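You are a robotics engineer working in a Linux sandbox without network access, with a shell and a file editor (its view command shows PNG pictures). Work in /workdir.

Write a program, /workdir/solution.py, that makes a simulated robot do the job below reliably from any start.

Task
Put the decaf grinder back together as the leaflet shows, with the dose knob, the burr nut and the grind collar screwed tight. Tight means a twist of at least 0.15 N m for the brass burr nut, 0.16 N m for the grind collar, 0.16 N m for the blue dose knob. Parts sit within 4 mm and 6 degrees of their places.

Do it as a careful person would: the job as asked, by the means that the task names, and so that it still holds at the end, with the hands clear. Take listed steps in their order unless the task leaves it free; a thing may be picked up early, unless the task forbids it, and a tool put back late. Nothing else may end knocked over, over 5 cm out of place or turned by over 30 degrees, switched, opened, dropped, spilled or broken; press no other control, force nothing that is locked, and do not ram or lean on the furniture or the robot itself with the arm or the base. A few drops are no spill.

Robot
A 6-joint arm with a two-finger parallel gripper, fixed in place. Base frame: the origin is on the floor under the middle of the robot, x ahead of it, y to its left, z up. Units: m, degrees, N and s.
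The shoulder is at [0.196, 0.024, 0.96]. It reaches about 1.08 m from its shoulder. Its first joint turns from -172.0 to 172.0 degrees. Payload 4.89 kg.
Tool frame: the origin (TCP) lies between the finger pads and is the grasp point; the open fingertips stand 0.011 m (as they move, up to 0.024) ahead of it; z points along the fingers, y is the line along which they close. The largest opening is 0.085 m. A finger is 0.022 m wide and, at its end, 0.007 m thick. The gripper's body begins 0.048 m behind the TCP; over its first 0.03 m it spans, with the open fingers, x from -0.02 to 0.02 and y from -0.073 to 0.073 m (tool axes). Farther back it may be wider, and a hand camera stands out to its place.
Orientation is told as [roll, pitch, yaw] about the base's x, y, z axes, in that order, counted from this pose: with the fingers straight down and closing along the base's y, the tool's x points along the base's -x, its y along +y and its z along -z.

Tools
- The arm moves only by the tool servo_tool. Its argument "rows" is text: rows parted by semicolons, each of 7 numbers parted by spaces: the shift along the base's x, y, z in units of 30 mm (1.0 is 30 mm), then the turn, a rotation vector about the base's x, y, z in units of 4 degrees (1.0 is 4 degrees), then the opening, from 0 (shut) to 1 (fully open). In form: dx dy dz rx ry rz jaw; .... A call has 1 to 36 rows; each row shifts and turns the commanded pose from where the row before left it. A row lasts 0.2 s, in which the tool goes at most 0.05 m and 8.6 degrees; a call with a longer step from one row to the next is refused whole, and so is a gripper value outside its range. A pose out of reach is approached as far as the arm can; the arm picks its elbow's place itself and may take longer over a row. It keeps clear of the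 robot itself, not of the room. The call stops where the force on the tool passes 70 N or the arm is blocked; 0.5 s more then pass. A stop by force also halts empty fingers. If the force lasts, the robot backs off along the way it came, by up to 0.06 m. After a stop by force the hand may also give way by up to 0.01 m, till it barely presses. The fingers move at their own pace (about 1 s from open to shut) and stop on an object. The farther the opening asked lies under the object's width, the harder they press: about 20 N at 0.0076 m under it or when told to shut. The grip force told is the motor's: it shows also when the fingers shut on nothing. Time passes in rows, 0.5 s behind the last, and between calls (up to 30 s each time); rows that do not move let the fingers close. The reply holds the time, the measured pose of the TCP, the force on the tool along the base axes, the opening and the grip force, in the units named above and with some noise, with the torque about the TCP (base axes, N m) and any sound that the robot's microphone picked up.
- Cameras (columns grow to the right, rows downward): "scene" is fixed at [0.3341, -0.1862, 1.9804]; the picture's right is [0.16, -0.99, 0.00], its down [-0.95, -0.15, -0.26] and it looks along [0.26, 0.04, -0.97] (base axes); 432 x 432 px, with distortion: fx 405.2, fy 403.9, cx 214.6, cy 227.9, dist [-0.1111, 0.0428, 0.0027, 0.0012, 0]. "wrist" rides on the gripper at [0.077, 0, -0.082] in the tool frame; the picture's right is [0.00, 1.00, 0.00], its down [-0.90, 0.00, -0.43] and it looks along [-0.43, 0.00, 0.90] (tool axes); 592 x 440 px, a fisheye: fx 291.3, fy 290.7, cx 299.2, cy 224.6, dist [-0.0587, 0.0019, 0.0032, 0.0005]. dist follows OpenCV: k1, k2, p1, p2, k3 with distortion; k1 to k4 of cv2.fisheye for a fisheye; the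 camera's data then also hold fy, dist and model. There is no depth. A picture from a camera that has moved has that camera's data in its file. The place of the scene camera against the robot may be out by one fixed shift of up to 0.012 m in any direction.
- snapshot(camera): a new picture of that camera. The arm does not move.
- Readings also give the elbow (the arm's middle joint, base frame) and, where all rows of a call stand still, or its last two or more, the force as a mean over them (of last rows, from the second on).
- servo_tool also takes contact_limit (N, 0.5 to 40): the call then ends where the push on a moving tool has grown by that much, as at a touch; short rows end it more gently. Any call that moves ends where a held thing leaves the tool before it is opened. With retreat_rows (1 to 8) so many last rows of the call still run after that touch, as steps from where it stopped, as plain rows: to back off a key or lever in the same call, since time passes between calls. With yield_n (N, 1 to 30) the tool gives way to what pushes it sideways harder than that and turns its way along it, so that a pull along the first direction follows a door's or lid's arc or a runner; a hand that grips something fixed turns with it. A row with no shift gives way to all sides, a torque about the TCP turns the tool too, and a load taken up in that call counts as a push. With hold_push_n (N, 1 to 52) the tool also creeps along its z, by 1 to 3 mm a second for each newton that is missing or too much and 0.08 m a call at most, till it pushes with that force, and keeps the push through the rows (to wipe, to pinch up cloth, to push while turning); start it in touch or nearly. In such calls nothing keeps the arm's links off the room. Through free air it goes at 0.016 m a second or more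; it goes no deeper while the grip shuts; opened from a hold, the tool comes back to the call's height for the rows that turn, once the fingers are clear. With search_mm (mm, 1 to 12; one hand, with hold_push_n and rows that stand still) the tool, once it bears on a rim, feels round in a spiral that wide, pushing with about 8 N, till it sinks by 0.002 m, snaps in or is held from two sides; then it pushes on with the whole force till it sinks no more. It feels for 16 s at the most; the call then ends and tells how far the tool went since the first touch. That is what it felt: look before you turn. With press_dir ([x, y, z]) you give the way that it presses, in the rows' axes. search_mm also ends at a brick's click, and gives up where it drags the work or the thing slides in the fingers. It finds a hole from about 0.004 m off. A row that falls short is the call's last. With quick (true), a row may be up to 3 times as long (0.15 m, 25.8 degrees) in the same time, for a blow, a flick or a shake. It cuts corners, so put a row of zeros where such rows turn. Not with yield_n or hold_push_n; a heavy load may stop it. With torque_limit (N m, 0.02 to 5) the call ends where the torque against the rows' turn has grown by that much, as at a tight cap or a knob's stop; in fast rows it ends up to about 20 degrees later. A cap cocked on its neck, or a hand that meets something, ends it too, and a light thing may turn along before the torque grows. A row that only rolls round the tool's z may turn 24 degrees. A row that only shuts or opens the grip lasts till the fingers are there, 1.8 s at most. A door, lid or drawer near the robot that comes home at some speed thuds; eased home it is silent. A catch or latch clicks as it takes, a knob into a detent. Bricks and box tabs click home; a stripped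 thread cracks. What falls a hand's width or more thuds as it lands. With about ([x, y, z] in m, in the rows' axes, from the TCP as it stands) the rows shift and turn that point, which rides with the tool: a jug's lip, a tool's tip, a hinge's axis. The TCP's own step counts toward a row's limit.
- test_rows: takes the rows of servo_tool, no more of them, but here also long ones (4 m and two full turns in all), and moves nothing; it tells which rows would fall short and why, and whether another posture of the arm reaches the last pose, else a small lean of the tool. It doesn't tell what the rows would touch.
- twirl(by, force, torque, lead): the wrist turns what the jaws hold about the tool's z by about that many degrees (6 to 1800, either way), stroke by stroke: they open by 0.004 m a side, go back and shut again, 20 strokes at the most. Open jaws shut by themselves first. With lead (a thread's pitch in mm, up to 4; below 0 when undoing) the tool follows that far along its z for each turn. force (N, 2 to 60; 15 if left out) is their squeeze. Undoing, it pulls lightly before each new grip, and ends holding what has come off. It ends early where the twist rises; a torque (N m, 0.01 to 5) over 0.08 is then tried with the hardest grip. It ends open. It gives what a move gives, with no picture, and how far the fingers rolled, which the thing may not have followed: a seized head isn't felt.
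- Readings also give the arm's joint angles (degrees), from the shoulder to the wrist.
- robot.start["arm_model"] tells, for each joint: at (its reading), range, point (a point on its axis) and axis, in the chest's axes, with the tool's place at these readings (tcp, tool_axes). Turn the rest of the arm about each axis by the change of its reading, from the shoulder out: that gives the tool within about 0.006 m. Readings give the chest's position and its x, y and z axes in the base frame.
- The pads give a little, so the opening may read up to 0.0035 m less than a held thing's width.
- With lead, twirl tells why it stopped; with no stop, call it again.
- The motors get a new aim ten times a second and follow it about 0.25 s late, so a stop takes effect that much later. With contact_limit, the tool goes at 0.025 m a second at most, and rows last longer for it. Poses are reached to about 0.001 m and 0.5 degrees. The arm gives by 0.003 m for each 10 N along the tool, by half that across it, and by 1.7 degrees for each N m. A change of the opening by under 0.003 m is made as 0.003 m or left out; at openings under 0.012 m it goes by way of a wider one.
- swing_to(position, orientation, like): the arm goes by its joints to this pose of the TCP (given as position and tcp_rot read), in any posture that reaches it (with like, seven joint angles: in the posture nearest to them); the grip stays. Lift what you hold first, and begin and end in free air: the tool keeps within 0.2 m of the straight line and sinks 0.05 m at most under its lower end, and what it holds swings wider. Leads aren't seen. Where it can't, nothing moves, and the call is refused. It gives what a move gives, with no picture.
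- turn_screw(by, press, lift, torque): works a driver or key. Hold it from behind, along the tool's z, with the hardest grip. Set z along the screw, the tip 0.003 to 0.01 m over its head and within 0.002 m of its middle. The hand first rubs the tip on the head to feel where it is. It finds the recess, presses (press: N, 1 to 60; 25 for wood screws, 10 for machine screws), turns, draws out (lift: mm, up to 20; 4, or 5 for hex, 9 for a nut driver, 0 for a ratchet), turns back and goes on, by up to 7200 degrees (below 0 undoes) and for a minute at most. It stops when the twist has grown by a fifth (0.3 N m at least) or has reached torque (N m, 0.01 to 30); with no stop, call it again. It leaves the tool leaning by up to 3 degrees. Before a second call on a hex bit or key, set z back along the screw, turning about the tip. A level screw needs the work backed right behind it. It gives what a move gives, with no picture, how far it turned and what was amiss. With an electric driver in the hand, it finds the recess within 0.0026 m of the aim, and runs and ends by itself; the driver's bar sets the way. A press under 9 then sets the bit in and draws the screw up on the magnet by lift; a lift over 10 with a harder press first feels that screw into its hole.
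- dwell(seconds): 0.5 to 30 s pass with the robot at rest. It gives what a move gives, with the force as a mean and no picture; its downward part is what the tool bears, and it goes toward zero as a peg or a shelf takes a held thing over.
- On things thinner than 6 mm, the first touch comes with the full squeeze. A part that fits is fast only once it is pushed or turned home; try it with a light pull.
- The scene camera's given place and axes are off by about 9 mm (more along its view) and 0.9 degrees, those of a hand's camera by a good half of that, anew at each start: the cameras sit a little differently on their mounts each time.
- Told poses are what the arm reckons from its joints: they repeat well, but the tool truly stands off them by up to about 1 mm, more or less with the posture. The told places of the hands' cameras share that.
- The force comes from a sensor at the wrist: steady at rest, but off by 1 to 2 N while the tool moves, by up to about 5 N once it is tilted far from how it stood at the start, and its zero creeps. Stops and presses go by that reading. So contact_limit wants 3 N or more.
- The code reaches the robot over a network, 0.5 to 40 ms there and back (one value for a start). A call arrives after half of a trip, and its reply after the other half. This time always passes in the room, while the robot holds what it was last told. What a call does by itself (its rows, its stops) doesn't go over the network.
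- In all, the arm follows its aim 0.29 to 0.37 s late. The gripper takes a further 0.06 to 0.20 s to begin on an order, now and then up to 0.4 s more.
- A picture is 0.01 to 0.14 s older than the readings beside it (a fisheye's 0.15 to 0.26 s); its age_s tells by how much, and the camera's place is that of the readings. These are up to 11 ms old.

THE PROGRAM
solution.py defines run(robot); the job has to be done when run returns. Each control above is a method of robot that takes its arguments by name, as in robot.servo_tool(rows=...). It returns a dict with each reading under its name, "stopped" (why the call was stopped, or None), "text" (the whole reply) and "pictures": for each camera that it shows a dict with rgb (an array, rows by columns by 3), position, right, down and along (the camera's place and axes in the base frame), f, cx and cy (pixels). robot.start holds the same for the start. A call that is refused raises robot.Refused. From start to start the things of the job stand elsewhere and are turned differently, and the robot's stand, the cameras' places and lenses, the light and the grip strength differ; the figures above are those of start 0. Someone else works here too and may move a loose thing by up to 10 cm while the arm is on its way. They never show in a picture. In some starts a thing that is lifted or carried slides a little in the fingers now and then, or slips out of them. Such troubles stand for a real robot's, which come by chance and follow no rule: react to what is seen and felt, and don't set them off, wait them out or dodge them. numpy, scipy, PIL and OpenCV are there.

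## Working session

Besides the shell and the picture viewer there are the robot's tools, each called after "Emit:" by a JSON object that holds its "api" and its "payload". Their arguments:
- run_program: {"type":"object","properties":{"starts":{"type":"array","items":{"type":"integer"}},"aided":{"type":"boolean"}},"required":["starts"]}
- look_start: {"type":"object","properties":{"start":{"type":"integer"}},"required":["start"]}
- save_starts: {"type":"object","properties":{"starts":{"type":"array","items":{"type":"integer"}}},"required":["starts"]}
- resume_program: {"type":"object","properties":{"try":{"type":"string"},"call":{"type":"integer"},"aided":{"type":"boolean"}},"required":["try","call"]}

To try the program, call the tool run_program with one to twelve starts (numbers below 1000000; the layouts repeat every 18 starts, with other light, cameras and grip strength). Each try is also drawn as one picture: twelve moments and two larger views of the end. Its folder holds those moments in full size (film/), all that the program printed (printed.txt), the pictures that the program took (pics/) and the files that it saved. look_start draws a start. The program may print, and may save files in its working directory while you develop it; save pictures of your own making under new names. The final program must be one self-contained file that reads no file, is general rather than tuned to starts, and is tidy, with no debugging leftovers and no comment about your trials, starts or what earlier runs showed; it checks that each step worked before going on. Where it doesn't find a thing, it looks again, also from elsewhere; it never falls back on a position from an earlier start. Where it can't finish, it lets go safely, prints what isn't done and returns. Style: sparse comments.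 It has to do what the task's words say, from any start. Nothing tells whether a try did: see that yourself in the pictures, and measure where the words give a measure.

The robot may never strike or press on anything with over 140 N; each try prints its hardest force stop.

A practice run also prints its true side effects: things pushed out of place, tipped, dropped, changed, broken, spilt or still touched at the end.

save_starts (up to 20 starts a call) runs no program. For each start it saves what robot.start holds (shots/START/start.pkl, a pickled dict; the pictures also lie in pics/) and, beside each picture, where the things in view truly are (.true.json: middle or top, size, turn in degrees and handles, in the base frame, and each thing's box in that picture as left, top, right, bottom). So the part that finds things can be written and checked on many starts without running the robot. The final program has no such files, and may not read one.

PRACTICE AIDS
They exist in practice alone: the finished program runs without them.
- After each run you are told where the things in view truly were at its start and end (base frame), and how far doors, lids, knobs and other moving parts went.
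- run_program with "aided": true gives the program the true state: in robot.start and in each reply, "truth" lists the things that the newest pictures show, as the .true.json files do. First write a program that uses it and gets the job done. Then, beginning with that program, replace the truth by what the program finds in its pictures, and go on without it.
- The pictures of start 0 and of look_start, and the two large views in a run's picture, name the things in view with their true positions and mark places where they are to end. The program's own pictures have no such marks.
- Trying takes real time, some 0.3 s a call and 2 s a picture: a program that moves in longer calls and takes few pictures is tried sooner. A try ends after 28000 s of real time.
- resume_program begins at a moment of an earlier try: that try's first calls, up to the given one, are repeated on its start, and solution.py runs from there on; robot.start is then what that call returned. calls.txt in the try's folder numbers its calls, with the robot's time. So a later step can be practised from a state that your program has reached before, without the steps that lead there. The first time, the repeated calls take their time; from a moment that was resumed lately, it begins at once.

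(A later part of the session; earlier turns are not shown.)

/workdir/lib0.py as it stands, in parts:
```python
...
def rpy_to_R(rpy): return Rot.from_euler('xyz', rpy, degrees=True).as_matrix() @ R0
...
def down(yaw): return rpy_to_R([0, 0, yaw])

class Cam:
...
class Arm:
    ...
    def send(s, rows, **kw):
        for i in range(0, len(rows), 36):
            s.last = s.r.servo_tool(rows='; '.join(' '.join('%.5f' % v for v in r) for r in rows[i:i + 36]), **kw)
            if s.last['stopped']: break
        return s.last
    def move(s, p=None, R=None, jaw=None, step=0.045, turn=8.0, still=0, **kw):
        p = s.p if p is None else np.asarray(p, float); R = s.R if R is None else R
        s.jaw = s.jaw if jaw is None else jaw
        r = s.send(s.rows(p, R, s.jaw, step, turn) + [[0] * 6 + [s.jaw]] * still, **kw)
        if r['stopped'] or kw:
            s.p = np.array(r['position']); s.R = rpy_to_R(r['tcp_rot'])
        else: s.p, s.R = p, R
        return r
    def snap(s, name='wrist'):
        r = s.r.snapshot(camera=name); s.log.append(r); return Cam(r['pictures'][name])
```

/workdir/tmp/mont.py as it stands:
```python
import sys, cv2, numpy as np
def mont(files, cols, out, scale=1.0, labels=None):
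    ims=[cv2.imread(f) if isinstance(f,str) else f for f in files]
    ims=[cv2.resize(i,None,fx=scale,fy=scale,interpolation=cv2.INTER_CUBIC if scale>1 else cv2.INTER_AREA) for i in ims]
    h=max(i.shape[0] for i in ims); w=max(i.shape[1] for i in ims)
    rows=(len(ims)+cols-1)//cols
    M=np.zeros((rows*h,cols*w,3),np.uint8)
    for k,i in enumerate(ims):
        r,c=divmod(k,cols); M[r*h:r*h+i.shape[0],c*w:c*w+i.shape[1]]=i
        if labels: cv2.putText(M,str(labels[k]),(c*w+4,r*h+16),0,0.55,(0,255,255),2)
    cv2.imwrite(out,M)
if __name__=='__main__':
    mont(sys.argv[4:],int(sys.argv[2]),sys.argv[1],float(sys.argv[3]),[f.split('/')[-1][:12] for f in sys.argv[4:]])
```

```bash
cd /workdir && cut -c1-520 runs/005_start0/printed.txt | head -76
```

```text
a 5.5 [0.6204, 0.4188, 1.1017] [0.0, 0.0, 0.0] [0.6, -0.1, -0.9] 0.0851 None
still 7.1 [0.6199, 0.4197, 1.1003] [0.0, 0.0, 0.0] [0.4, -0.7, -1.1] 0.0851 None
still 7.9 [0.6199, 0.4197, 1.1004] [0.0, 0.0, 0.0] [0.1, -0.5, -1.0] 0.0851 None
still 8.8 [0.6199, 0.4197, 1.1004] [0.0, 0.0, 0.0] [0.1, -0.3, -1.0] 0.0851 None
b 10.8 [0.6197, 0.419, 0.8005] [0.0, 0.0, 0.0] [0.0, -0.6, 0.2] 0.0851 None
still 11.6 [0.6198, 0.4191, 0.8007] [0.0, 0.0, 0.0] [0.1, -0.7, 0.4] 0.0851 None
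still 12.4 [0.6198, 0.4191, 0.8007] [0.0, 0.0, 0.0] [0.1, -0.7, 0.3] 0.0851 None
still 13.2 [0.6198, 0.4191, 0.8007] [0.0, 0.0, 0.0] [0.6, -0.1, 0.4] 0.0851 None
dwell 14.8 [0.6198, 0.4191, 0.8007] [0.0, 0.0, 0.0] [-0.1, -0.4, 0.0] 0.0851 None
x+.3 15.6 [0.6198, 0.4191, 0.8007] [0.0, 0.0, 0.0] [-0.2, -0.8, 0.4] 0.0851 None
x+.3 16.4 [0.621, 0.4195, 0.8008] [0.0, 0.0, 0.0] [0.1, -0.3, 0.2] 0.0851 None
x+.3 17.2 [0.621, 0.4194, 0.8008] [0.0, 0.0, 0.0] [0.0, 0.0, 0.1] 0.0851 None
x+.3 18.0 [0.621, 0.4194, 0.8008] [0.0, 0.0, 0.0] [0.0, -0.2, 0.2] 0.0851 None
x+.3 18.8 [0.621, 0.4194, 0.8008] [0.0, 0.0, 0.0] [0.0, -0.5, 0.1] 0.0851 None
y+.3 19.7 [0.621, 0.4194, 0.8008] [0.0, 0.0, 0.0] [-0.1, 0.0, 0.0] 0.0851 None
y+.3 20.5 [0.621, 0.4194, 0.8008] [0.0, 0.0, 0.0] [0.4, -0.3, -0.1] 0.0851 None
y+.3 21.3 [0.6218, 0.4204, 0.8007] [0.0, 0.0, 0.0] [-0.5, -0.4, 0.1] 0.0851 None
y+.3 22.1 [0.6218, 0.4204, 0.8008] [0.0, 0.0, 0.0] [-0.4, -0.3, 0.2] 0.0851 None
y+.3 22.9 [0.6218, 0.4204, 0.8007] [0.0, 0.0, 0.0] [-0.2, -0.2, 0.0] 0.0851 None
rz+.2 23.7 [0.6218, 0.4204, 0.8007] [0.0, 0.0, 0.0] [-0.2, -0.3, -0.2] 0.0851 None
rz+.2 24.6 [0.6218, 0.4204, 0.8007] [0.0, 0.0, 0.5] [-0.4, 0.0, -0.1] 0.0851 None
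rz+.2 25.4 [0.6218, 0.4204, 0.8007] [0.0, 0.0, 0.5] [-0.4, 0.0, 0.3] 0.0851 None
x-2 26.2 [0.6196, 0.4212, 0.8008] [0.0, -0.1, 0.5] [0.8, -0.1, -0.6] 0.0851 None
x-2 27.0 [0.6172, 0.4207, 0.8007] [0.0, -0.1, 0.5] [0.3, -0.3, -0.2] 0.0851 None
jaw 27.8 [0.6173, 0.4207, 0.8007] [0.0, 0.0, 0.5] [0.0, -0.1, -0.5] 0.0851 None
touch 32.0 [0.6176, 0.4209, 0.7511] [0.0, 0.0, 0.5] [0.0, -0.2, -0.2] 0.0851 stopped in row 18: the force on the tool changed by as much as was asked; the commanded pose now lies on the row's line, as far along as the tool got
time_s: 32.0
position: [0.6176, 0.4209, 0.7511]
tcp_rot: [0.0, 0.0, 0.5]
ft_force: [0.0, -0.2, -0.2]
ft_torque: [0.03, 0.01, 0.0]
finger_gap: 0.0851
gripper_force: 0.1
joint angles: [26.0, 44.9, 0.0, 88.3, 133.2, 90.0, 25.5]
elbow: [0.3259, 0.138, 1.261]
joints allow a turn about the tool's z of: [150.0, -200.0]
chest position: [0.0001, -0.0, 0.96]
chest axes: [[1.0, 0.0, 0.0], [0.0, 1.0, 0.0], [0.0, 0.0, 1.0]]
stopped in row 18: the force on the tool changed by as much as was asked; the commanded pose now lies on the row's line, as far along as the tool got
dwell 33.1 [0.6177, 0.4209, 0.7511] [0.0, 0.0, 0.5] [0.2, -0.3, -0.2] 0.0851 None
still 33.9 [0.6177, 0.4209, 0.7511] [0.0, 0.0, 0.5] [-0.1, -0.1, -0.4] 0.0851 None
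up 34.7 [0.6177, 0.421, 0.7751] [0.0, -0.1, 0.5] [0.8, -0.2, -1.4] 0.0851 None
jaw 35.9 [0.6177, 0.421, 0.7751] [0.0, -0.1, 0.5] [0.7, -0.2, -0.9] 0.0591 None
touch 38.0 [0.6179, 0.421, 0.7592] [0.0, 0.0, 0.5] [-0.2, -0.6, 0.1] 0.0591 stopped in row 7: the force on the tool changed by as much as was asked; the commanded pose now lies on the row's line, as far along as the tool got
dwell 39.0 [0.6179, 0.421, 0.7592] [0.0, -0.1, 0.5] [-0.3, -0.6, 0.3] 0.0591 None
still 39.8 [0.6179, 0.421, 0.7592] [0.0, -0.1, 0.5] [-0.4, -0.3, 0.3] 0.0591 None
up 40.6 [0.6169, 0.4206, 0.7832] [0.0, -0.1, 0.5] [-0.5, -0.6, -0.4] 0.0591 None
jaw 41.8 [0.6169, 0.4207, 0.7833] [0.0, -0.1, 0.5] [-0.3, -0.8, -0.9] 0.0423 None
touch 44.2 [0.6175, 0.421, 0.7623] [0.0, -0.1, 0.5] [-0.2, -0.9, 0.5] 0.0423 stopped in row 9: the force on the tool changed by as much as was asked; the commanded pose now lies on the row's line, as far along as the tool got
dwell 45.2 [0.6175, 0.421, 0.7623] [0.0, -0.1, 0.5] [0.1, -0.3, 0.2] 0.0423 None
still 46.0 [0.6175, 0.421, 0.7623] [0.0, -0.1, 0.5] [0.1, -0.1, 0.1] 0.0423 None
up 46.9 [0.6168, 0.4207, 0.7863] [0.0, -0.1, 0.5] [-0.2, -0.5, -0.8] 0.0423 None
jaw 48.1 [0.6168, 0.4207, 0.7864] [0.0, -0.1, 0.5] [-0.1, 0.0, -0.6] 0.0253 None
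touch 50.5 [0.6176, 0.4211, 0.7641] [0.0, 0.0, 0.5] [-0.1, -0.9, 0.4] 0.0253 stopped in row 10: the force on the tool changed by as much as was asked; the commanded pose now lies on the row's line, as far along as the tool got
dwell 51.6 [0.6176, 0.4211, 0.7641] [0.0, -0.1, 0.5] [-0.1, -0.5, 0.1] 0.0253 None
still 52.4 [0.6176, 0.4211, 0.7641] [0.0, -0.1, 0.5] [0.8, -0.3, 0.2] 0.0253 None
up 53.2 [0.6172, 0.4209, 0.7874] [0.0, -0.1, 0.5] [0.2, -0.8, -0.5] 0.0253 None
jaw 54.4 [0.6171, 0.4209, 0.7877] [0.0, -0.1, 0.5] [0.3, -0.8, -0.8] 0.0124 None
touch 56.9 [0.6174, 0.4211, 0.7644] [0.0, 0.0, 0.5] [0.3, -1.2, 0.1] 0.0124 stopped in row 10: the force on the tool changed by as much as was asked; the commanded pose now lies on the row's line, as far along as the tool got
dwell 58.0 [0.6174, 0.4211, 0.7644] [0.0, -0.1, 0.5] [0.4, -0.4, 0.1] 0.0124 None
still 58.8 [0.6174, 0.4211, 0.7644] [0.0, -0.1, 0.5] [0.4, -0.9, 0.3] 0.0124 None
up 59.6 [0.6167, 0.4208, 0.7879] [0.0, -0.1, 0.5] [-0.1, 0.4, -0.7] 0.0124 None
jaw 60.8 [0.6167, 0.4208, 0.7882] [0.0, -0.1, 0.5] [0.6, 0.3, -1.0] 0.0 None
touch 63.5 [0.6174, 0.421, 0.7642] [0.0, -0.1, 0.5] [0.2, -0.7, -0.4] 0.0 stopped in row 11: the force on the tool changed by as much as was asked; the commanded pose now lies on the row's line, as far along as the tool got
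dwell 64.5 [0.6174, 0.421, 0.7642] [0.0, -0.1, 0.5] [0.2, -0.8, -0.4] 0.0 None
still 65.3 [0.6174, 0.421, 0.7642] [0.0, -0.1, 0.5] [0.3, -0.9, -0.8] 0.0 None
up 66.1 [0.6172, 0.4209, 0.7875] [0.0, -0.1, 0.5] [-0.2, -0.1, -0.2] 0.0 None
up 67.3 [0.6173, 0.421, 0.9228] [-0.3, 0.1, 0.5] [0.5, 0.1, -0.8] 0.0752 None
quick 68.5 [0.6173, 0.421, 0.9227] [0.1, 0.1, 72.8] [-0.2, 0.0, -1.0] 0.0851 None
still 69.4 [0.6172, 0.4209, 0.9226] [0.1, 0.1, 72.7] [-0.2, -0.4, -0.7] 0.0851 None
{'stopped': None, 'text': 'every row is in reach', 'every row is in reach': '', 'truth': [{'name': 'grounds pan', 'centre': [0.502, -0.411, 0.753], 'size': [0.09, 0.114, 0.026], 'yaw': -2.0, 'tilt': 0, 'foot_top_z': [0.74, 0.766]}, {'name': 'dosing star', 'centre': [0.613, -0.283, 0.753], 'size': [0.076, 0.068, 0.026], 'yaw': -106.0, 'tilt': 0, 'foot_top_z': [0.74, 0.766]}, {'name': 'green sweeper', 'centre': [0.493, -0.237, 0.748], 'size': [0.072, 0.022, 0.016], 'yaw': 130.0, 'tilt': 0, 'foot_top_z': [0.74, 0.756]
{'stopped': None, 'text': 'every row is in reach', 'every row is in reach': '', 'truth': [{'name': 'grounds pan', 'centre': [0.502, -0.411, 0.753], 'size': [0.09, 0.114, 0.026], 'yaw': -2.0, 'tilt': 0, 'foot_top_z': [0.74, 0.766]}, {'name': 'dosing star', 'centre': [0.613, -0.283, 0.753], 'size': [0.076, 0.068, 0.026], 'yaw': -106.0, 'tilt': 0, 'foot_top_z': [0.74, 0.766]}, {'name': 'green sweeper', 'centre': [0.493, -0.237, 0.748], 'size': [0.072, 0.022, 0.016], 'yaw': 130.0, 'tilt': 0, 'foot_top_z': [0.74, 0.756]
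{'stopped': None, 'text': 'would fall short: row 1 (row 1: joint 6 at its end (1 is at the shoulder); short by 0.001 m and 71.0 degrees; another posture of the arm reaches the last pose)', 'would fall short': 'row 1 (row 1: joint 6 at its end (1 is at the shoulder); short by 0.001 m and 71.0 degrees; another posture of the arm reaches the last pose)', 'truth': [{'name': 'grounds pan', 'centre': [0.502, -0.411, 0.753], 'size': [0.09, 0.114, 0.026], 'yaw': -2.0, 'tilt': 0, 'foot_top_z': [0.74, 0.766]}, {'name': 'dosi
time_s: 72.8
position: [0.6172, 0.4209, 0.9226]
tcp_rot: [0.1, 0.1, 72.7]
```

```bash
cd /workdir
python3 - <<'E'
from lib0 import *
import sys; sys.path.insert(0,'tmp')
from mont import mont
ims=[]
for i in range(18):
    d=pickle.load(open(f'shots/{i}/start.pkl','rb'))
    c=Cam(d['pictures']['scene'])
    hsv=cv2.cvtColor(cv2.GaussianBlur(c.rgb,(3,3),0),cv2.COLOR_RGB2HSV)
    r,g,b=[cv2.GaussianBlur(c.rgb,(3,3),0)[...,k].astype(float) for k in range(3)]
    m=(b>r*1.15+3)&(g>r*1.15+3)&(b>0.82*g)&(b<1.25*g)&(r<110)
    o=c.rgb[...,::-1].copy()//2; o[m]=(0,0,255); ims.append(o)
mont(ims,6,'tmp/a.png',0.6)
E
```

```text
(no output)
```

View /workdir/tmp/a.png

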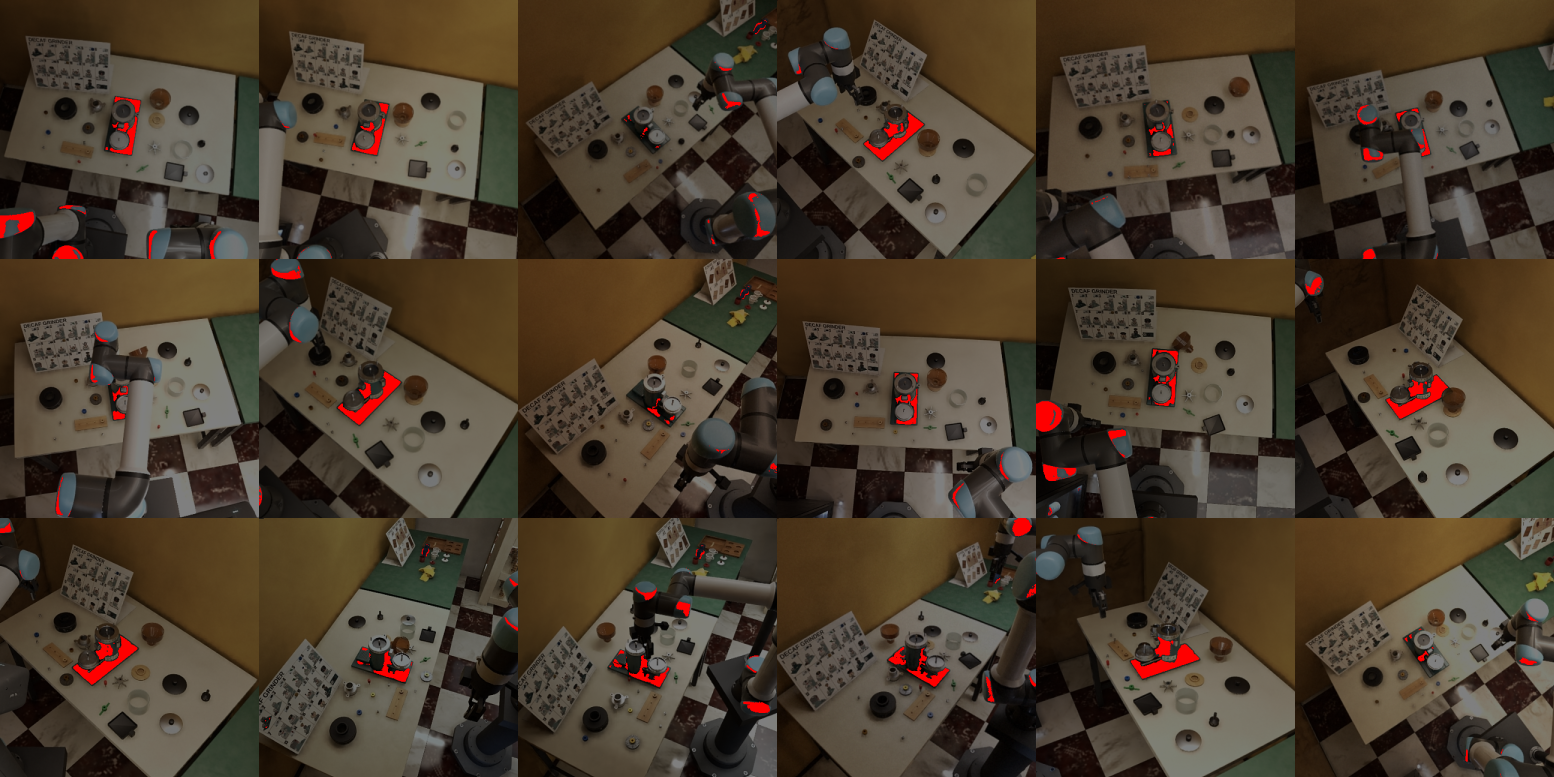

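```bash
cd /workdir && ls runs/005_start0/film; python3 - <<'E'
import sys; sys.path.insert(0,'tmp')
from mont import mont
import cv2,glob
a=cv2.imread('shots/16/pics/000_scene.png')[20:180,20:160]
b=cv2.imread('shots/14/pics/000_scene.png')[100:260,150:290]
f=sorted(glob.glob('runs/004_start0/film/*')); print([cv2.imread(x).shape for x in f[:2]],len(f))
g=lambda im:(255*(im/255.)**0.6).astype('uint8')
mont([cv2.resize(g(a),None,fx=3,fy=3,interpolation=2),cv2.resize(g(b),None,fx=3,fy=3,interpolation=2),cv2.imread(f[4]),cv2.imread(f[6])],4,'tmp/a.png',1)
E
```

```text
00_0s.png
01_5s.png
02_11s.png
03_22s.png
04_28s.png
05_33s.png
06_39s.png
07_44s.png
08_51s.png
09_63s.png
10_69s.png
11_73s.png
[(400, 640, 3), (400, 640, 3)] 12
```

View /workdir/tmp/a.png

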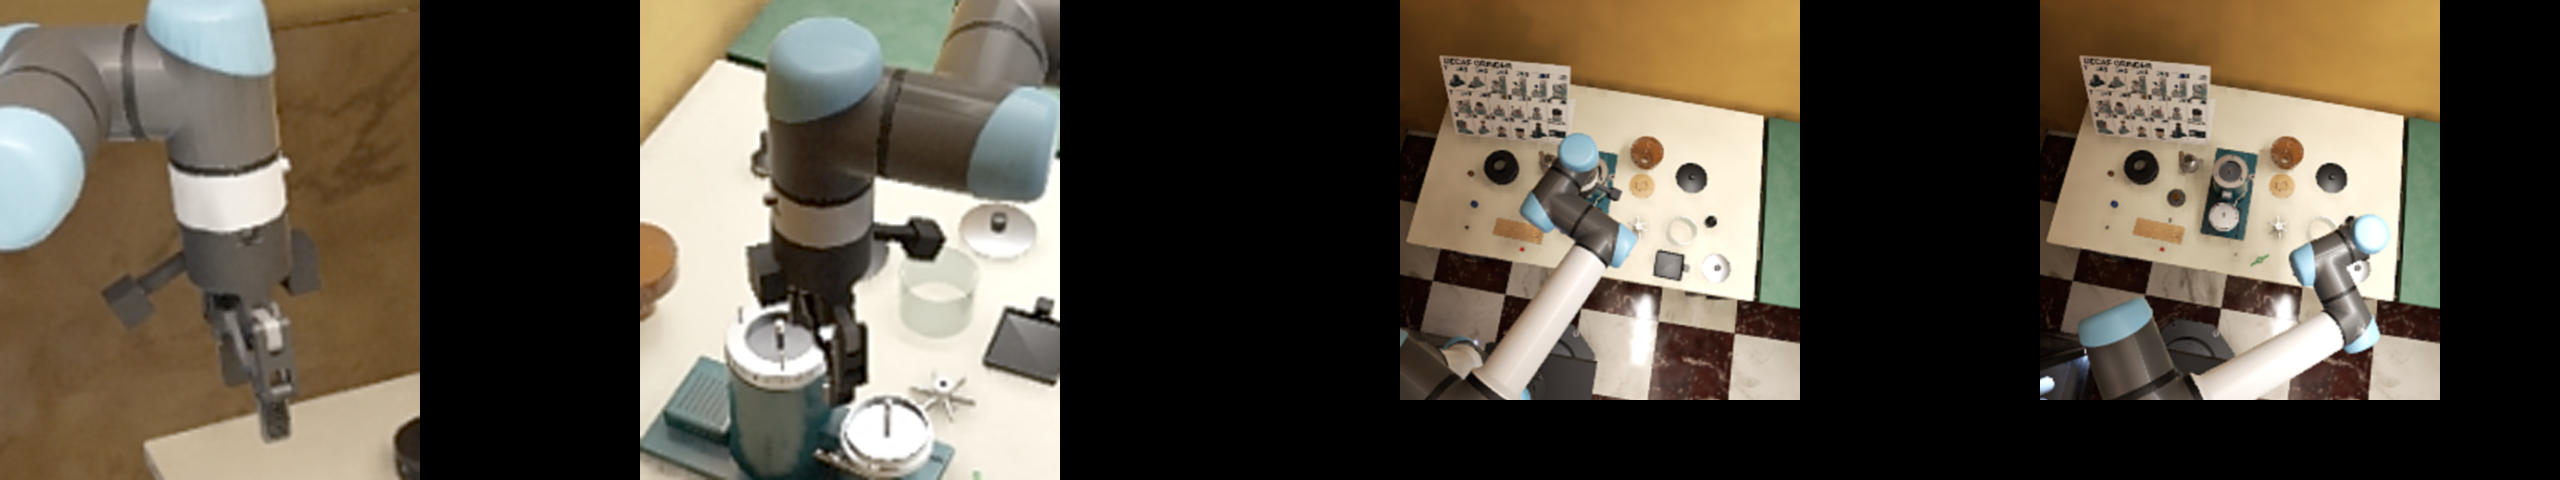

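```bash
cd /workdir
cat > main_m.py <<'E'

TZ = 0.74
def tip(g): return float(np.interp(g, [0, .0124, .0253, .0423, .0591, .085], [.0242, .0244, .0241, .0223, .0192, .0111]))
class J(Arm):
    def show(s, t, r=None):
        r = r or s.last
        print('%-14s' % t, r['time_s'], np.round((np.array(r['position']) - [0, 0, TZ]) * 1000, 1).tolist(), r['tcp_rot'], 'F', r['ft_force'], 'T', r['ft_torque'], r['finger_gap'], r['gripper_force'], (r['stopped'] or '')[:60],
              [l[:150] for l in r['text'].split('\n') if l.split(':')[0] not in ('time_s', 'position', 'tcp_rot', 'ft_force', 'ft_torque', 'finger_gap', 'gripper_force', 'joint angles', 'elbow', 'chest position', 'chest axes', 'mean force', "joints allow a turn about the tool's z of") and l != r['stopped']])
        return r
    def pic(s, tag):
        s.snap(); s.log[-1]['tag'] = tag; s.log[-1]['state'] = {k: v for k, v in s.last.items() if k != 'truth'}; s.truth = s.log[-1].get('truth')
    def settle(s):
        want = s.p.copy()
        for i in range(4):
            e = want - s.last['position']
            if np.linalg.norm(e[:2]) < 0.0004: break
            s.send([list(e / 0.03) + [0, 0, 0, s.jaw]])
        s.p = want
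    def travel(s, p, R, z=1.04):
        z = max(z, p[2])
        s.move([s.p[0], s.p[1], max(z, s.p[2])], still=1); s.move([p[0], p[1], z], R, still=1); s.move(p, still=2)
    def grip(s, g): s.jaw = g / 0.085; s.send([[0] * 6 + [s.jaw]]); return s.last
    def thing(s, name, near=None):
        T = [t for t in s.truth if t['name'] == name]
        return T[0] if near is None else min(T, key=lambda t: np.linalg.norm(np.array(t['centre'][:2]) - near[:2]))
    def pick(s, tag, p, R, width):
        s.travel(p + [0, 0, 0.05], R); s.grip(min(0.085, width + 0.018)); s.settle(); s.pic(tag + ':pre')
        s.show('down', s.move(p, step=0.005, contact_limit=6)); s.show('grip', s.grip(0))
        s.move(s.p + [0, 0, 0.04], step=0.02, still=2); s.show('lift'); s.pic(tag + ':held')
    def insert(s, tag, p, R, hover, push=8, search=4):
        s.travel(p + [0, 0, hover], R); s.settle(); s.show('hover'); s.pic(tag + ':over')
        r = s.show('lower', s.move(p - [0, 0, 0.004], step=0.004, contact_limit=4))
        print('   short by', round((r['position'][2] - p[2]) * 1000, 1))
        if r['position'][2] - p[2] > 0.004 and search:
            r = s.show('search', s.move(hold_push_n=push, search_mm=search, still=2))
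            print('   short by', round((r['position'][2] - p[2]) * 1000, 1))
    def release(s, tag, width):
        s.show('open', s.grip(width + 0.012)); s.move(s.p + [0, 0, 0.06], step=0.02, still=2); s.pic(tag + ':done')
        print('   TRUE', [(t['centre'], t['yaw'], t['tilt'], t['foot_top_z']) for t in s.truth if t['name'] == tag])

def run(robot):
    a = J(robot); a.truth = robot.start['truth']
    try: job(a, robot)
    finally: pickle.dump(a.log, open('log.pkl', 'wb'))

G = np.array([0.7203, -0.0998, TZ]); D = G - [0.12, 0, 0]
START = {t: None for t in ()}
def simple(a, name, width, tz, seat, hover, yaw=0, yaw2=0, off=(0, 0), off2=(0, 0), screw=None, c=None, **k):
    print('==', name)
    c = c or a.first[name]['centre']
    z = tz + tip(width)
    a.pick(name, np.array([c[0] + off[0], c[1] + off[1], TZ + z]), down(yaw), width)
    a.insert(name, seat + [off2[0], off2[1], z], down(yaw2), hover, **k)
    if screw:
        for i in range(3):
            r = a.r.twirl(by=720, force=20, torque=0.25, lead=screw); a.last = r; a.show('twirl')
            a.p = np.array(r['position']); a.R = rpy_to_R(r['tcp_rot'])
            if r['stopped']: break
    a.release(name, width)

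def job(a, robot):
    a.first = {t['name']: t for t in robot.start['truth']}
    print('== pan')
    t = a.first['grounds pan']; h = t['yaw'] + 90; d = np.array([math.cos(math.radians(h)), math.sin(math.radians(h)), 0])
    R = rpy_to_R([0, -25, h]); tp = np.array([*t['centre'][:2], TZ + 0.012]) - d * 0.048
    a.pick('grounds pan', tp - R[:, 2] * 0.024, R, 0.02)
    R = rpy_to_R([0, -25, 0]); tp = G + [-0.177 - 0.07, 0, 0.012 + 0.019 + 0.012]
    a.travel(tp - R[:, 2] * 0.024, R, 0.95); a.settle(); a.pic('grounds pan:over')
    a.show('lower', a.move(a.p - [0, 0, 0.02], step=0.004, contact_limit=4))
    a.move(a.p + [0, 0, 0.001])
    a.show('slide', a.move(a.p + [0.08, 0, 0], step=0.005, contact_limit=5))
    a.show('open', a.grip(0.035)); a.move(a.p - R[:, 2] * 0.05, step=0.02, still=2); a.pic('grounds pan:done')
    print('   TRUE', a.thing('grounds pan'))
    simple(a, 'dosing star', 0.022, 0.014, D + [0, 0, 0.096], 0.06)
    simple(a, 'green sweeper', 0.022, 0.005, D + [0, 0, 0.122], 0.035, yaw=40, yaw2=0)
    simple(a, 'blue dose knob', 0.025, 0.003, D + [0, 0, 0.138], 0.02, screw=1.0, search=0)
E
cat lib0.py main_m.py > solution.py
```

```text
(no output)
```

Emit:
{"api": "run_program", "payload": {"starts": [0], "aided": true}}

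```text
start 0: the program ran to its end; ended at 264 s after 91 calls; force stops 0; side effects: none; picture: runs/006_start0/film.png
truly, at the start (base frame, m): grounds pan middle [0.502, -0.411, 0.753], turned -2.0 degrees; dosing star middle [0.613, -0.283, 0.753], turned -106.0 degrees; green sweeper middle [0.493, -0.237, 0.748], turned 130.0 degrees; clear doser ring middle [0.617, -0.423, 0.771], turned -84.0 degrees; silver doser lid middle [0.519, -0.56, 0.755], turned -52.0 degrees; lower burr middle [0.658, 0.08, 0.753], turned -67.0 degrees; upper burr carrier middle [0.778, 0.064, 0.767], turned 78.0 degrees; red stop pin middle [0.47, 0.085, 0.763], turned -45.0 degrees; bean hopper middle [0.856, -0.269, 0.79], turned 113.0 degrees; finger guard middle [0.673, -0.526, 0.77], turned 46.0 degrees; black hopper lid middle [0.823, -0.445, 0.755], turned -113.0 degrees; blue dose knob middle [0.6, 0.29, 0.747], turned -34.0 degrees; brass burr nut middle [0.708, 0.332, 0.747], turned -49.0 degrees; grind collar middle [0.744, 0.222, 0.769], turned -24.0 degrees
truly, at the end (base frame, m): grounds pan middle [0.504, -0.1, 0.764], turned -88.0 degrees; dosing star middle [0.6, -0.1, 0.848], turned -105.0 degrees; green sweeper middle [0.6, -0.099, 0.869], turned 90.0 degrees; clear doser ring middle [0.617, -0.423, 0.771], turned -84.0 degrees; silver doser lid middle [0.519, -0.56, 0.755], turned -52.0 degrees; lower burr middle [0.658, 0.08, 0.753], turned -67.0 degrees; small spring middle [0.577, 0.085, 0.746], turned 107.0 degrees; small spring middle [0.515, 0.294, 0.748], turned 17.0 degrees; small spring middle [0.497, -0.157, 0.748], turned -98.0 degrees; upper burr carrier middle [0.778, 0.064, 0.767], turned 78.0 degrees; red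 stop pin middle [0.47, 0.085, 0.763], turned -45.0 degrees; bean hopper middle [0.856, -0.269, 0.79], turned 113.0 degrees; finger guard middle [0.673, -0.526, 0.77], turned 46.0 degrees; black hopper lid middle [0.823, -0.445, 0.755], turned -113.0 degrees; blue dose knob middle [0.6, -0.1, 0.883], turned -36.0 degrees; brass burr nut middle [0.708, 0.332, 0.747], turned -49.0 degrees
 19.7 stopped in row 3: it sank and bears again, or is held from t ['the tool went since the first touch: [-0.001, -0.0007, -0.0006]']
   short by -0.9
open           66.3 [598.9, -100.3, 133.3] [0.2, -0.6, 0.1] F [0.0, -0.6, -0.3] T [0.09, -0.01, -0.02] 0.0336 0.1  []
   TRUE [([0.6, -0.1, 0.848], -105.0, 0, [0.835, 0.861])]
== green sweeper
down           78.1 [493.3, -237.3, 29.7] [-0.1, 0.1, 40.0] F [0.3, -0.5, 0.1] T [0.07, 0.03, 0.0] 0.0396 0.0  []
grip           79.4 [493.3, -237.2, 29.8] [-0.1, 0.1, 40.0] F [0.2, -0.6, 0.4] T [0.08, 0.01, 0.0] 0.0221 19.9  []
lift           81.0 [493.3, -237.0, 69.8] [-0.1, 0.1, 40.0] F [0.5, -0.8, -0.6] T [0.12, 0.06, -0.03] 0.0221 19.9  []
hover          86.7 [600.2, -99.5, 186.4] [0.1, -0.1, -0.2] F [-0.1, -1.0, -0.4] T [0.15, -0.01, 0.0] 0.0221 19.8  []
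lower          89.5 [600.5, -99.4, 150.8] [0.1, -0.1, -0.2] F [0.2, -0.6, 0.0] T [0.09, 0.01, 0.0] 0.0221 19.7 stopped in row 10: the force on the tool changed by as much  []
   short by -0.4
open           90.7 [600.5, -99.5, 150.8] [0.1, -0.1, -0.2] F [0.1, -0.7, -0.4] T [0.09, 0.01, -0.01] 0.034 0.0  []
   TRUE [([0.6, -0.099, 0.869], 90.0, 0, [0.861, 0.877])]
== blue dose knob
down           104.0 [599.8, 289.7, 27.7] [-0.1, 0.1, 0.2] F [0.4, -0.6, -0.2] T [0.09, 0.04, 0.0] 0.0432 0.1  []
grip           105.5 [599.8, 289.7, 27.8] [-0.1, 0.1, 0.2] F [0.9, -0.8, -0.1] T [0.12, 0.11, 0.0] 0.0248 19.7  []
lift           107.1 [600.1, 289.6, 66.9] [-0.1, 0.1, 0.2] F [0.3, -1.2, -1.8] T [0.17, 0.03, -0.04] 0.0248 20.0  []
hover          116.6 [599.9, -99.5, 184.8] [-0.1, 0.1, 0.2] F [-0.2, -0.3, -1.4] T [0.06, -0.03, -0.02] 0.0248 19.4  []
lower          118.3 [599.6, -99.9, 172.4] [-0.3, 0.1, 0.2] F [-0.1, -0.3, 0.6] T [-0.05, 0.01, 0.01] 0.0248 20.0 stopped in row 6: the force on the tool changed by as much a []
   short by 7.3
twirl          159.9 [599.8, -99.8, 169.5] [0.5, -0.4, 179.9] F [0.0, -0.6, 0.0] T [0.09, -0.01, -0.03] 0.038 0.0  ['fingers rolled: 720.0', 'strokes: 5']
twirl          210.4 [600.5, -100.1, 167.0] [-0.3, -0.8, 180.0] F [0.1, 0.1, -0.4] T [0.0, 0.0, 0.0] 0.038 0.0  ['fingers rolled: 720.0', 'strokes: 5']
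twirl          261.4 [600.6, -100.1, 165.2] [-0.8, -0.8, -180.0] F [-0.4, -0.9, -0.3] T [0.14, -0.05, -0.01] 0.038 0.1  ['fingers rolled: 720.0', 'strokes: 5']
open           262.2 [600.6, -100.1, 165.2] [-0.8, -0.8, -180.0] F [-1.0, -0.9, -0.4] T [0.13, -0.13, -0.01] 0.038 0.1  []
   TRUE [([0.6, -0.1, 0.883], -36.0, 0, [0.877, 0.89])]
```

```bash
cd /workdir; ls runs; cut -c1-330 runs/006_start0/printed.txt
```

```text
002_start1
003_start0
004_start0
005_start0
006_start0
== pan
down           12.2 [500.2, -469.4, 33.6] [0.2, -24.9, 88.0] F [0.4, 0.0, 0.5] T [-0.04, 0.05, 0.03] 0.0384 0.0  []
grip           13.4 [500.3, -469.6, 34.4] [0.2, -24.9, 88.1] F [0.9, -0.3, 0.6] T [-0.01, 0.12, 0.05] 0.0221 20.3  []
lift           15.0 [500.4, -469.5, 74.1] [0.2, -24.8, 88.0] F [1.2, 0.4, -1.5] T [-0.03, 0.16, 0.04] 0.0221 19.9  []
lower          26.8 [462.0, -99.5, 45.1] [-0.1, -25.5, -0.2] F [-1.2, 0.4, 1.1] T [-0.09, -0.22, -0.04] 0.0221 19.9  []
slide          28.8 [467.9, -98.8, 45.5] [0.0, -25.0, -0.2] F [0.5, 1.1, -1.5] T [-0.16, 0.06, -0.08] 0.0221 20.2 stopped in row 3: the force on the tool changed by as much a []
open           29.9 [468.0, -99.7, 45.6] [0.0, -25.0, -0.2] F [0.6, 1.4, -0.5] T [-0.2, 0.04, -0.1] 0.0352 0.2  []
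   TRUE {'name': 'grounds pan', 'centre': [0.504, -0.1, 0.764], 'size': [0.09, 0.114, 0.026], 'yaw': -88.0, 'tilt': 13, 'foot_top_z': [0.737, 0.79]}
== dosing star
down           44.5 [612.8, -283.1, 39.0] [-0.1, 0.0, 0.0] F [-0.4, -0.1, -0.3] T [0.01, -0.06, 0.0] 0.0405 0.0  []
grip           45.9 [612.8, -283.1, 39.1] [-0.1, -0.1, 0.0] F [0.2, -0.2, 0.0] T [0.01, 0.02, 0.01] 0.0212 19.7  []
lift           47.5 [612.5, -283.0, 79.0] [-0.1, 0.0, 0.0] F [0.2, -0.5, -1.1] T [0.06, 0.01, -0.03] 0.0212 19.9  []
hover          52.8 [600.5, -99.8, 194.1] [-0.1, -0.1, 0.0] F [-0.4, -0.7, 0.0] T [0.1, -0.08, 0.01] 0.0212 19.4  []
lower          54.2 [600.5, -100.2, 186.0] [-0.1, -0.1, 0.0] F [-0.2, -0.7, -0.9] T [0.09, -0.03, -0.01] 0.0212 19.9 stopped in row 4: the force on the tool changed by as much a []
   short by 51.8
search         65.1 [598.9, -100.4, 133.3] [0.2, -0.6, 0.1] F [0.3, -0.6, 0.2] T [0.12, -0.04, -0.03] 0.0212 19.7 stopped in row 3: it sank and bears again, or is held from t ['the tool went since the first touch: [-0.001, -0.0007, -0.0006]']
   short by -0.9
open           66.3 [598.9, -100.3, 133.3] [0.2, -0.6, 0.1] F [0.0, -0.6, -0.3] T [0.09, -0.01, -0.02] 0.0336 0.1  []
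   TRUE [([0.6, -0.1, 0.848], -105.0, 0, [0.835, 0.861])]
== green sweeper
down           78.1 [493.3, -237.3, 29.7] [-0.1, 0.1, 40.0] F [0.3, -0.5, 0.1] T [0.07, 0.03, 0.0] 0.0396 0.0  []
grip           79.4 [493.3, -237.2, 29.8] [-0.1, 0.1, 40.0] F [0.2, -0.6, 0.4] T [0.08, 0.01, 0.0] 0.0221 19.9  []
lift           81.0 [493.3, -237.0, 69.8] [-0.1, 0.1, 40.0] F [0.5, -0.8, -0.6] T [0.12, 0.06, -0.03] 0.0221 19.9  []
hover          86.7 [600.2, -99.5, 186.4] [0.1, -0.1, -0.2] F [-0.1, -1.0, -0.4] T [0.15, -0.01, 0.0] 0.0221 19.8  []
lower          89.5 [600.5, -99.4, 150.8] [0.1, -0.1, -0.2] F [0.2, -0.6, 0.0] T [0.09, 0.01, 0.0] 0.0221 19.7 stopped in row 10: the force on the tool changed by as much  []
   short by -0.4
open           90.7 [600.5, -99.5, 150.8] [0.1, -0.1, -0.2] F [0.1, -0.7, -0.4] T [0.09, 0.01, -0.01] 0.034 0.0  []
   TRUE [([0.6, -0.099, 0.869], 90.0, 0, [0.861, 0.877])]
== blue dose knob
down           104.0 [599.8, 289.7, 27.7] [-0.1, 0.1, 0.2] F [0.4, -0.6, -0.2] T [0.09, 0.04, 0.0] 0.0432 0.1  []
grip           105.5 [599.8, 289.7, 27.8] [-0.1, 0.1, 0.2] F [0.9, -0.8, -0.1] T [0.12, 0.11, 0.0] 0.0248 19.7  []
lift           107.1 [600.1, 289.6, 66.9] [-0.1, 0.1, 0.2] F [0.3, -1.2, -1.8] T [0.17, 0.03, -0.04] 0.0248 20.0  []
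hover          116.6 [599.9, -99.5, 184.8] [-0.1, 0.1, 0.2] F [-0.2, -0.3, -1.4] T [0.06, -0.03, -0.02] 0.0248 19.4  []
lower          118.3 [599.6, -99.9, 172.4] [-0.3, 0.1, 0.2] F [-0.1, -0.3, 0.6] T [-0.05, 0.01, 0.01] 0.0248 20.0 stopped in row 6: the force on the tool changed by as much a []
   short by 7.3
twirl          159.9 [599.8, -99.8, 169.5] [0.5, -0.4, 179.9] F [0.0, -0.6, 0.0] T [0.09, -0.01, -0.03] 0.038 0.0  ['fingers rolled: 720.0', 'strokes: 5']
twirl          210.4 [600.5, -100.1, 167.0] [-0.3, -0.8, 180.0] F [0.1, 0.1, -0.4] T [0.0, 0.0, 0.0] 0.038 0.0  ['fingers rolled: 720.0', 'strokes: 5']
twirl          261.4 [600.6, -100.1, 165.2] [-0.8, -0.8, -180.0] F [-0.4, -0.9, -0.3] T [0.14, -0.05, -0.01] 0.038 0.1  ['fingers rolled: 720.0', 'strokes: 5']
open           262.2 [600.6, -100.1, 165.2] [-0.8, -0.8, -180.0] F [-1.0, -0.9, -0.4] T [0.13, -0.13, -0.01] 0.038 0.1  []
   TRUE [([0.6, -0.1, 0.883], -36.0, 0, [0.877, 0.89])]
```

```bash
cd /workdir
cat > tmp/show.py <<'E'
import sys; sys.path.insert(0,'.'); sys.path.insert(0,'tmp')
from mont import mont
import pickle, numpy as np
L=pickle.load(open(sys.argv[1]+'/log.pkl','rb'))
pat=sys.argv[2].split(',') if len(sys.argv)>2 else ['']
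S=[r for r in L if any(p in r['tag'] for p in pat)]
ims=[(255*(r['pictures']['wrist']['rgb'][::-1,::-1,::-1][20:330,140:450]/255.)**0.75).astype(np.uint8) for r in S]
mont(ims,4,'tmp/a.png',1.4,[r['tag'] for r in S])
E
python3 tmp/show.py runs/006_start0 pan,star,knob
```

```text
(no output)
```

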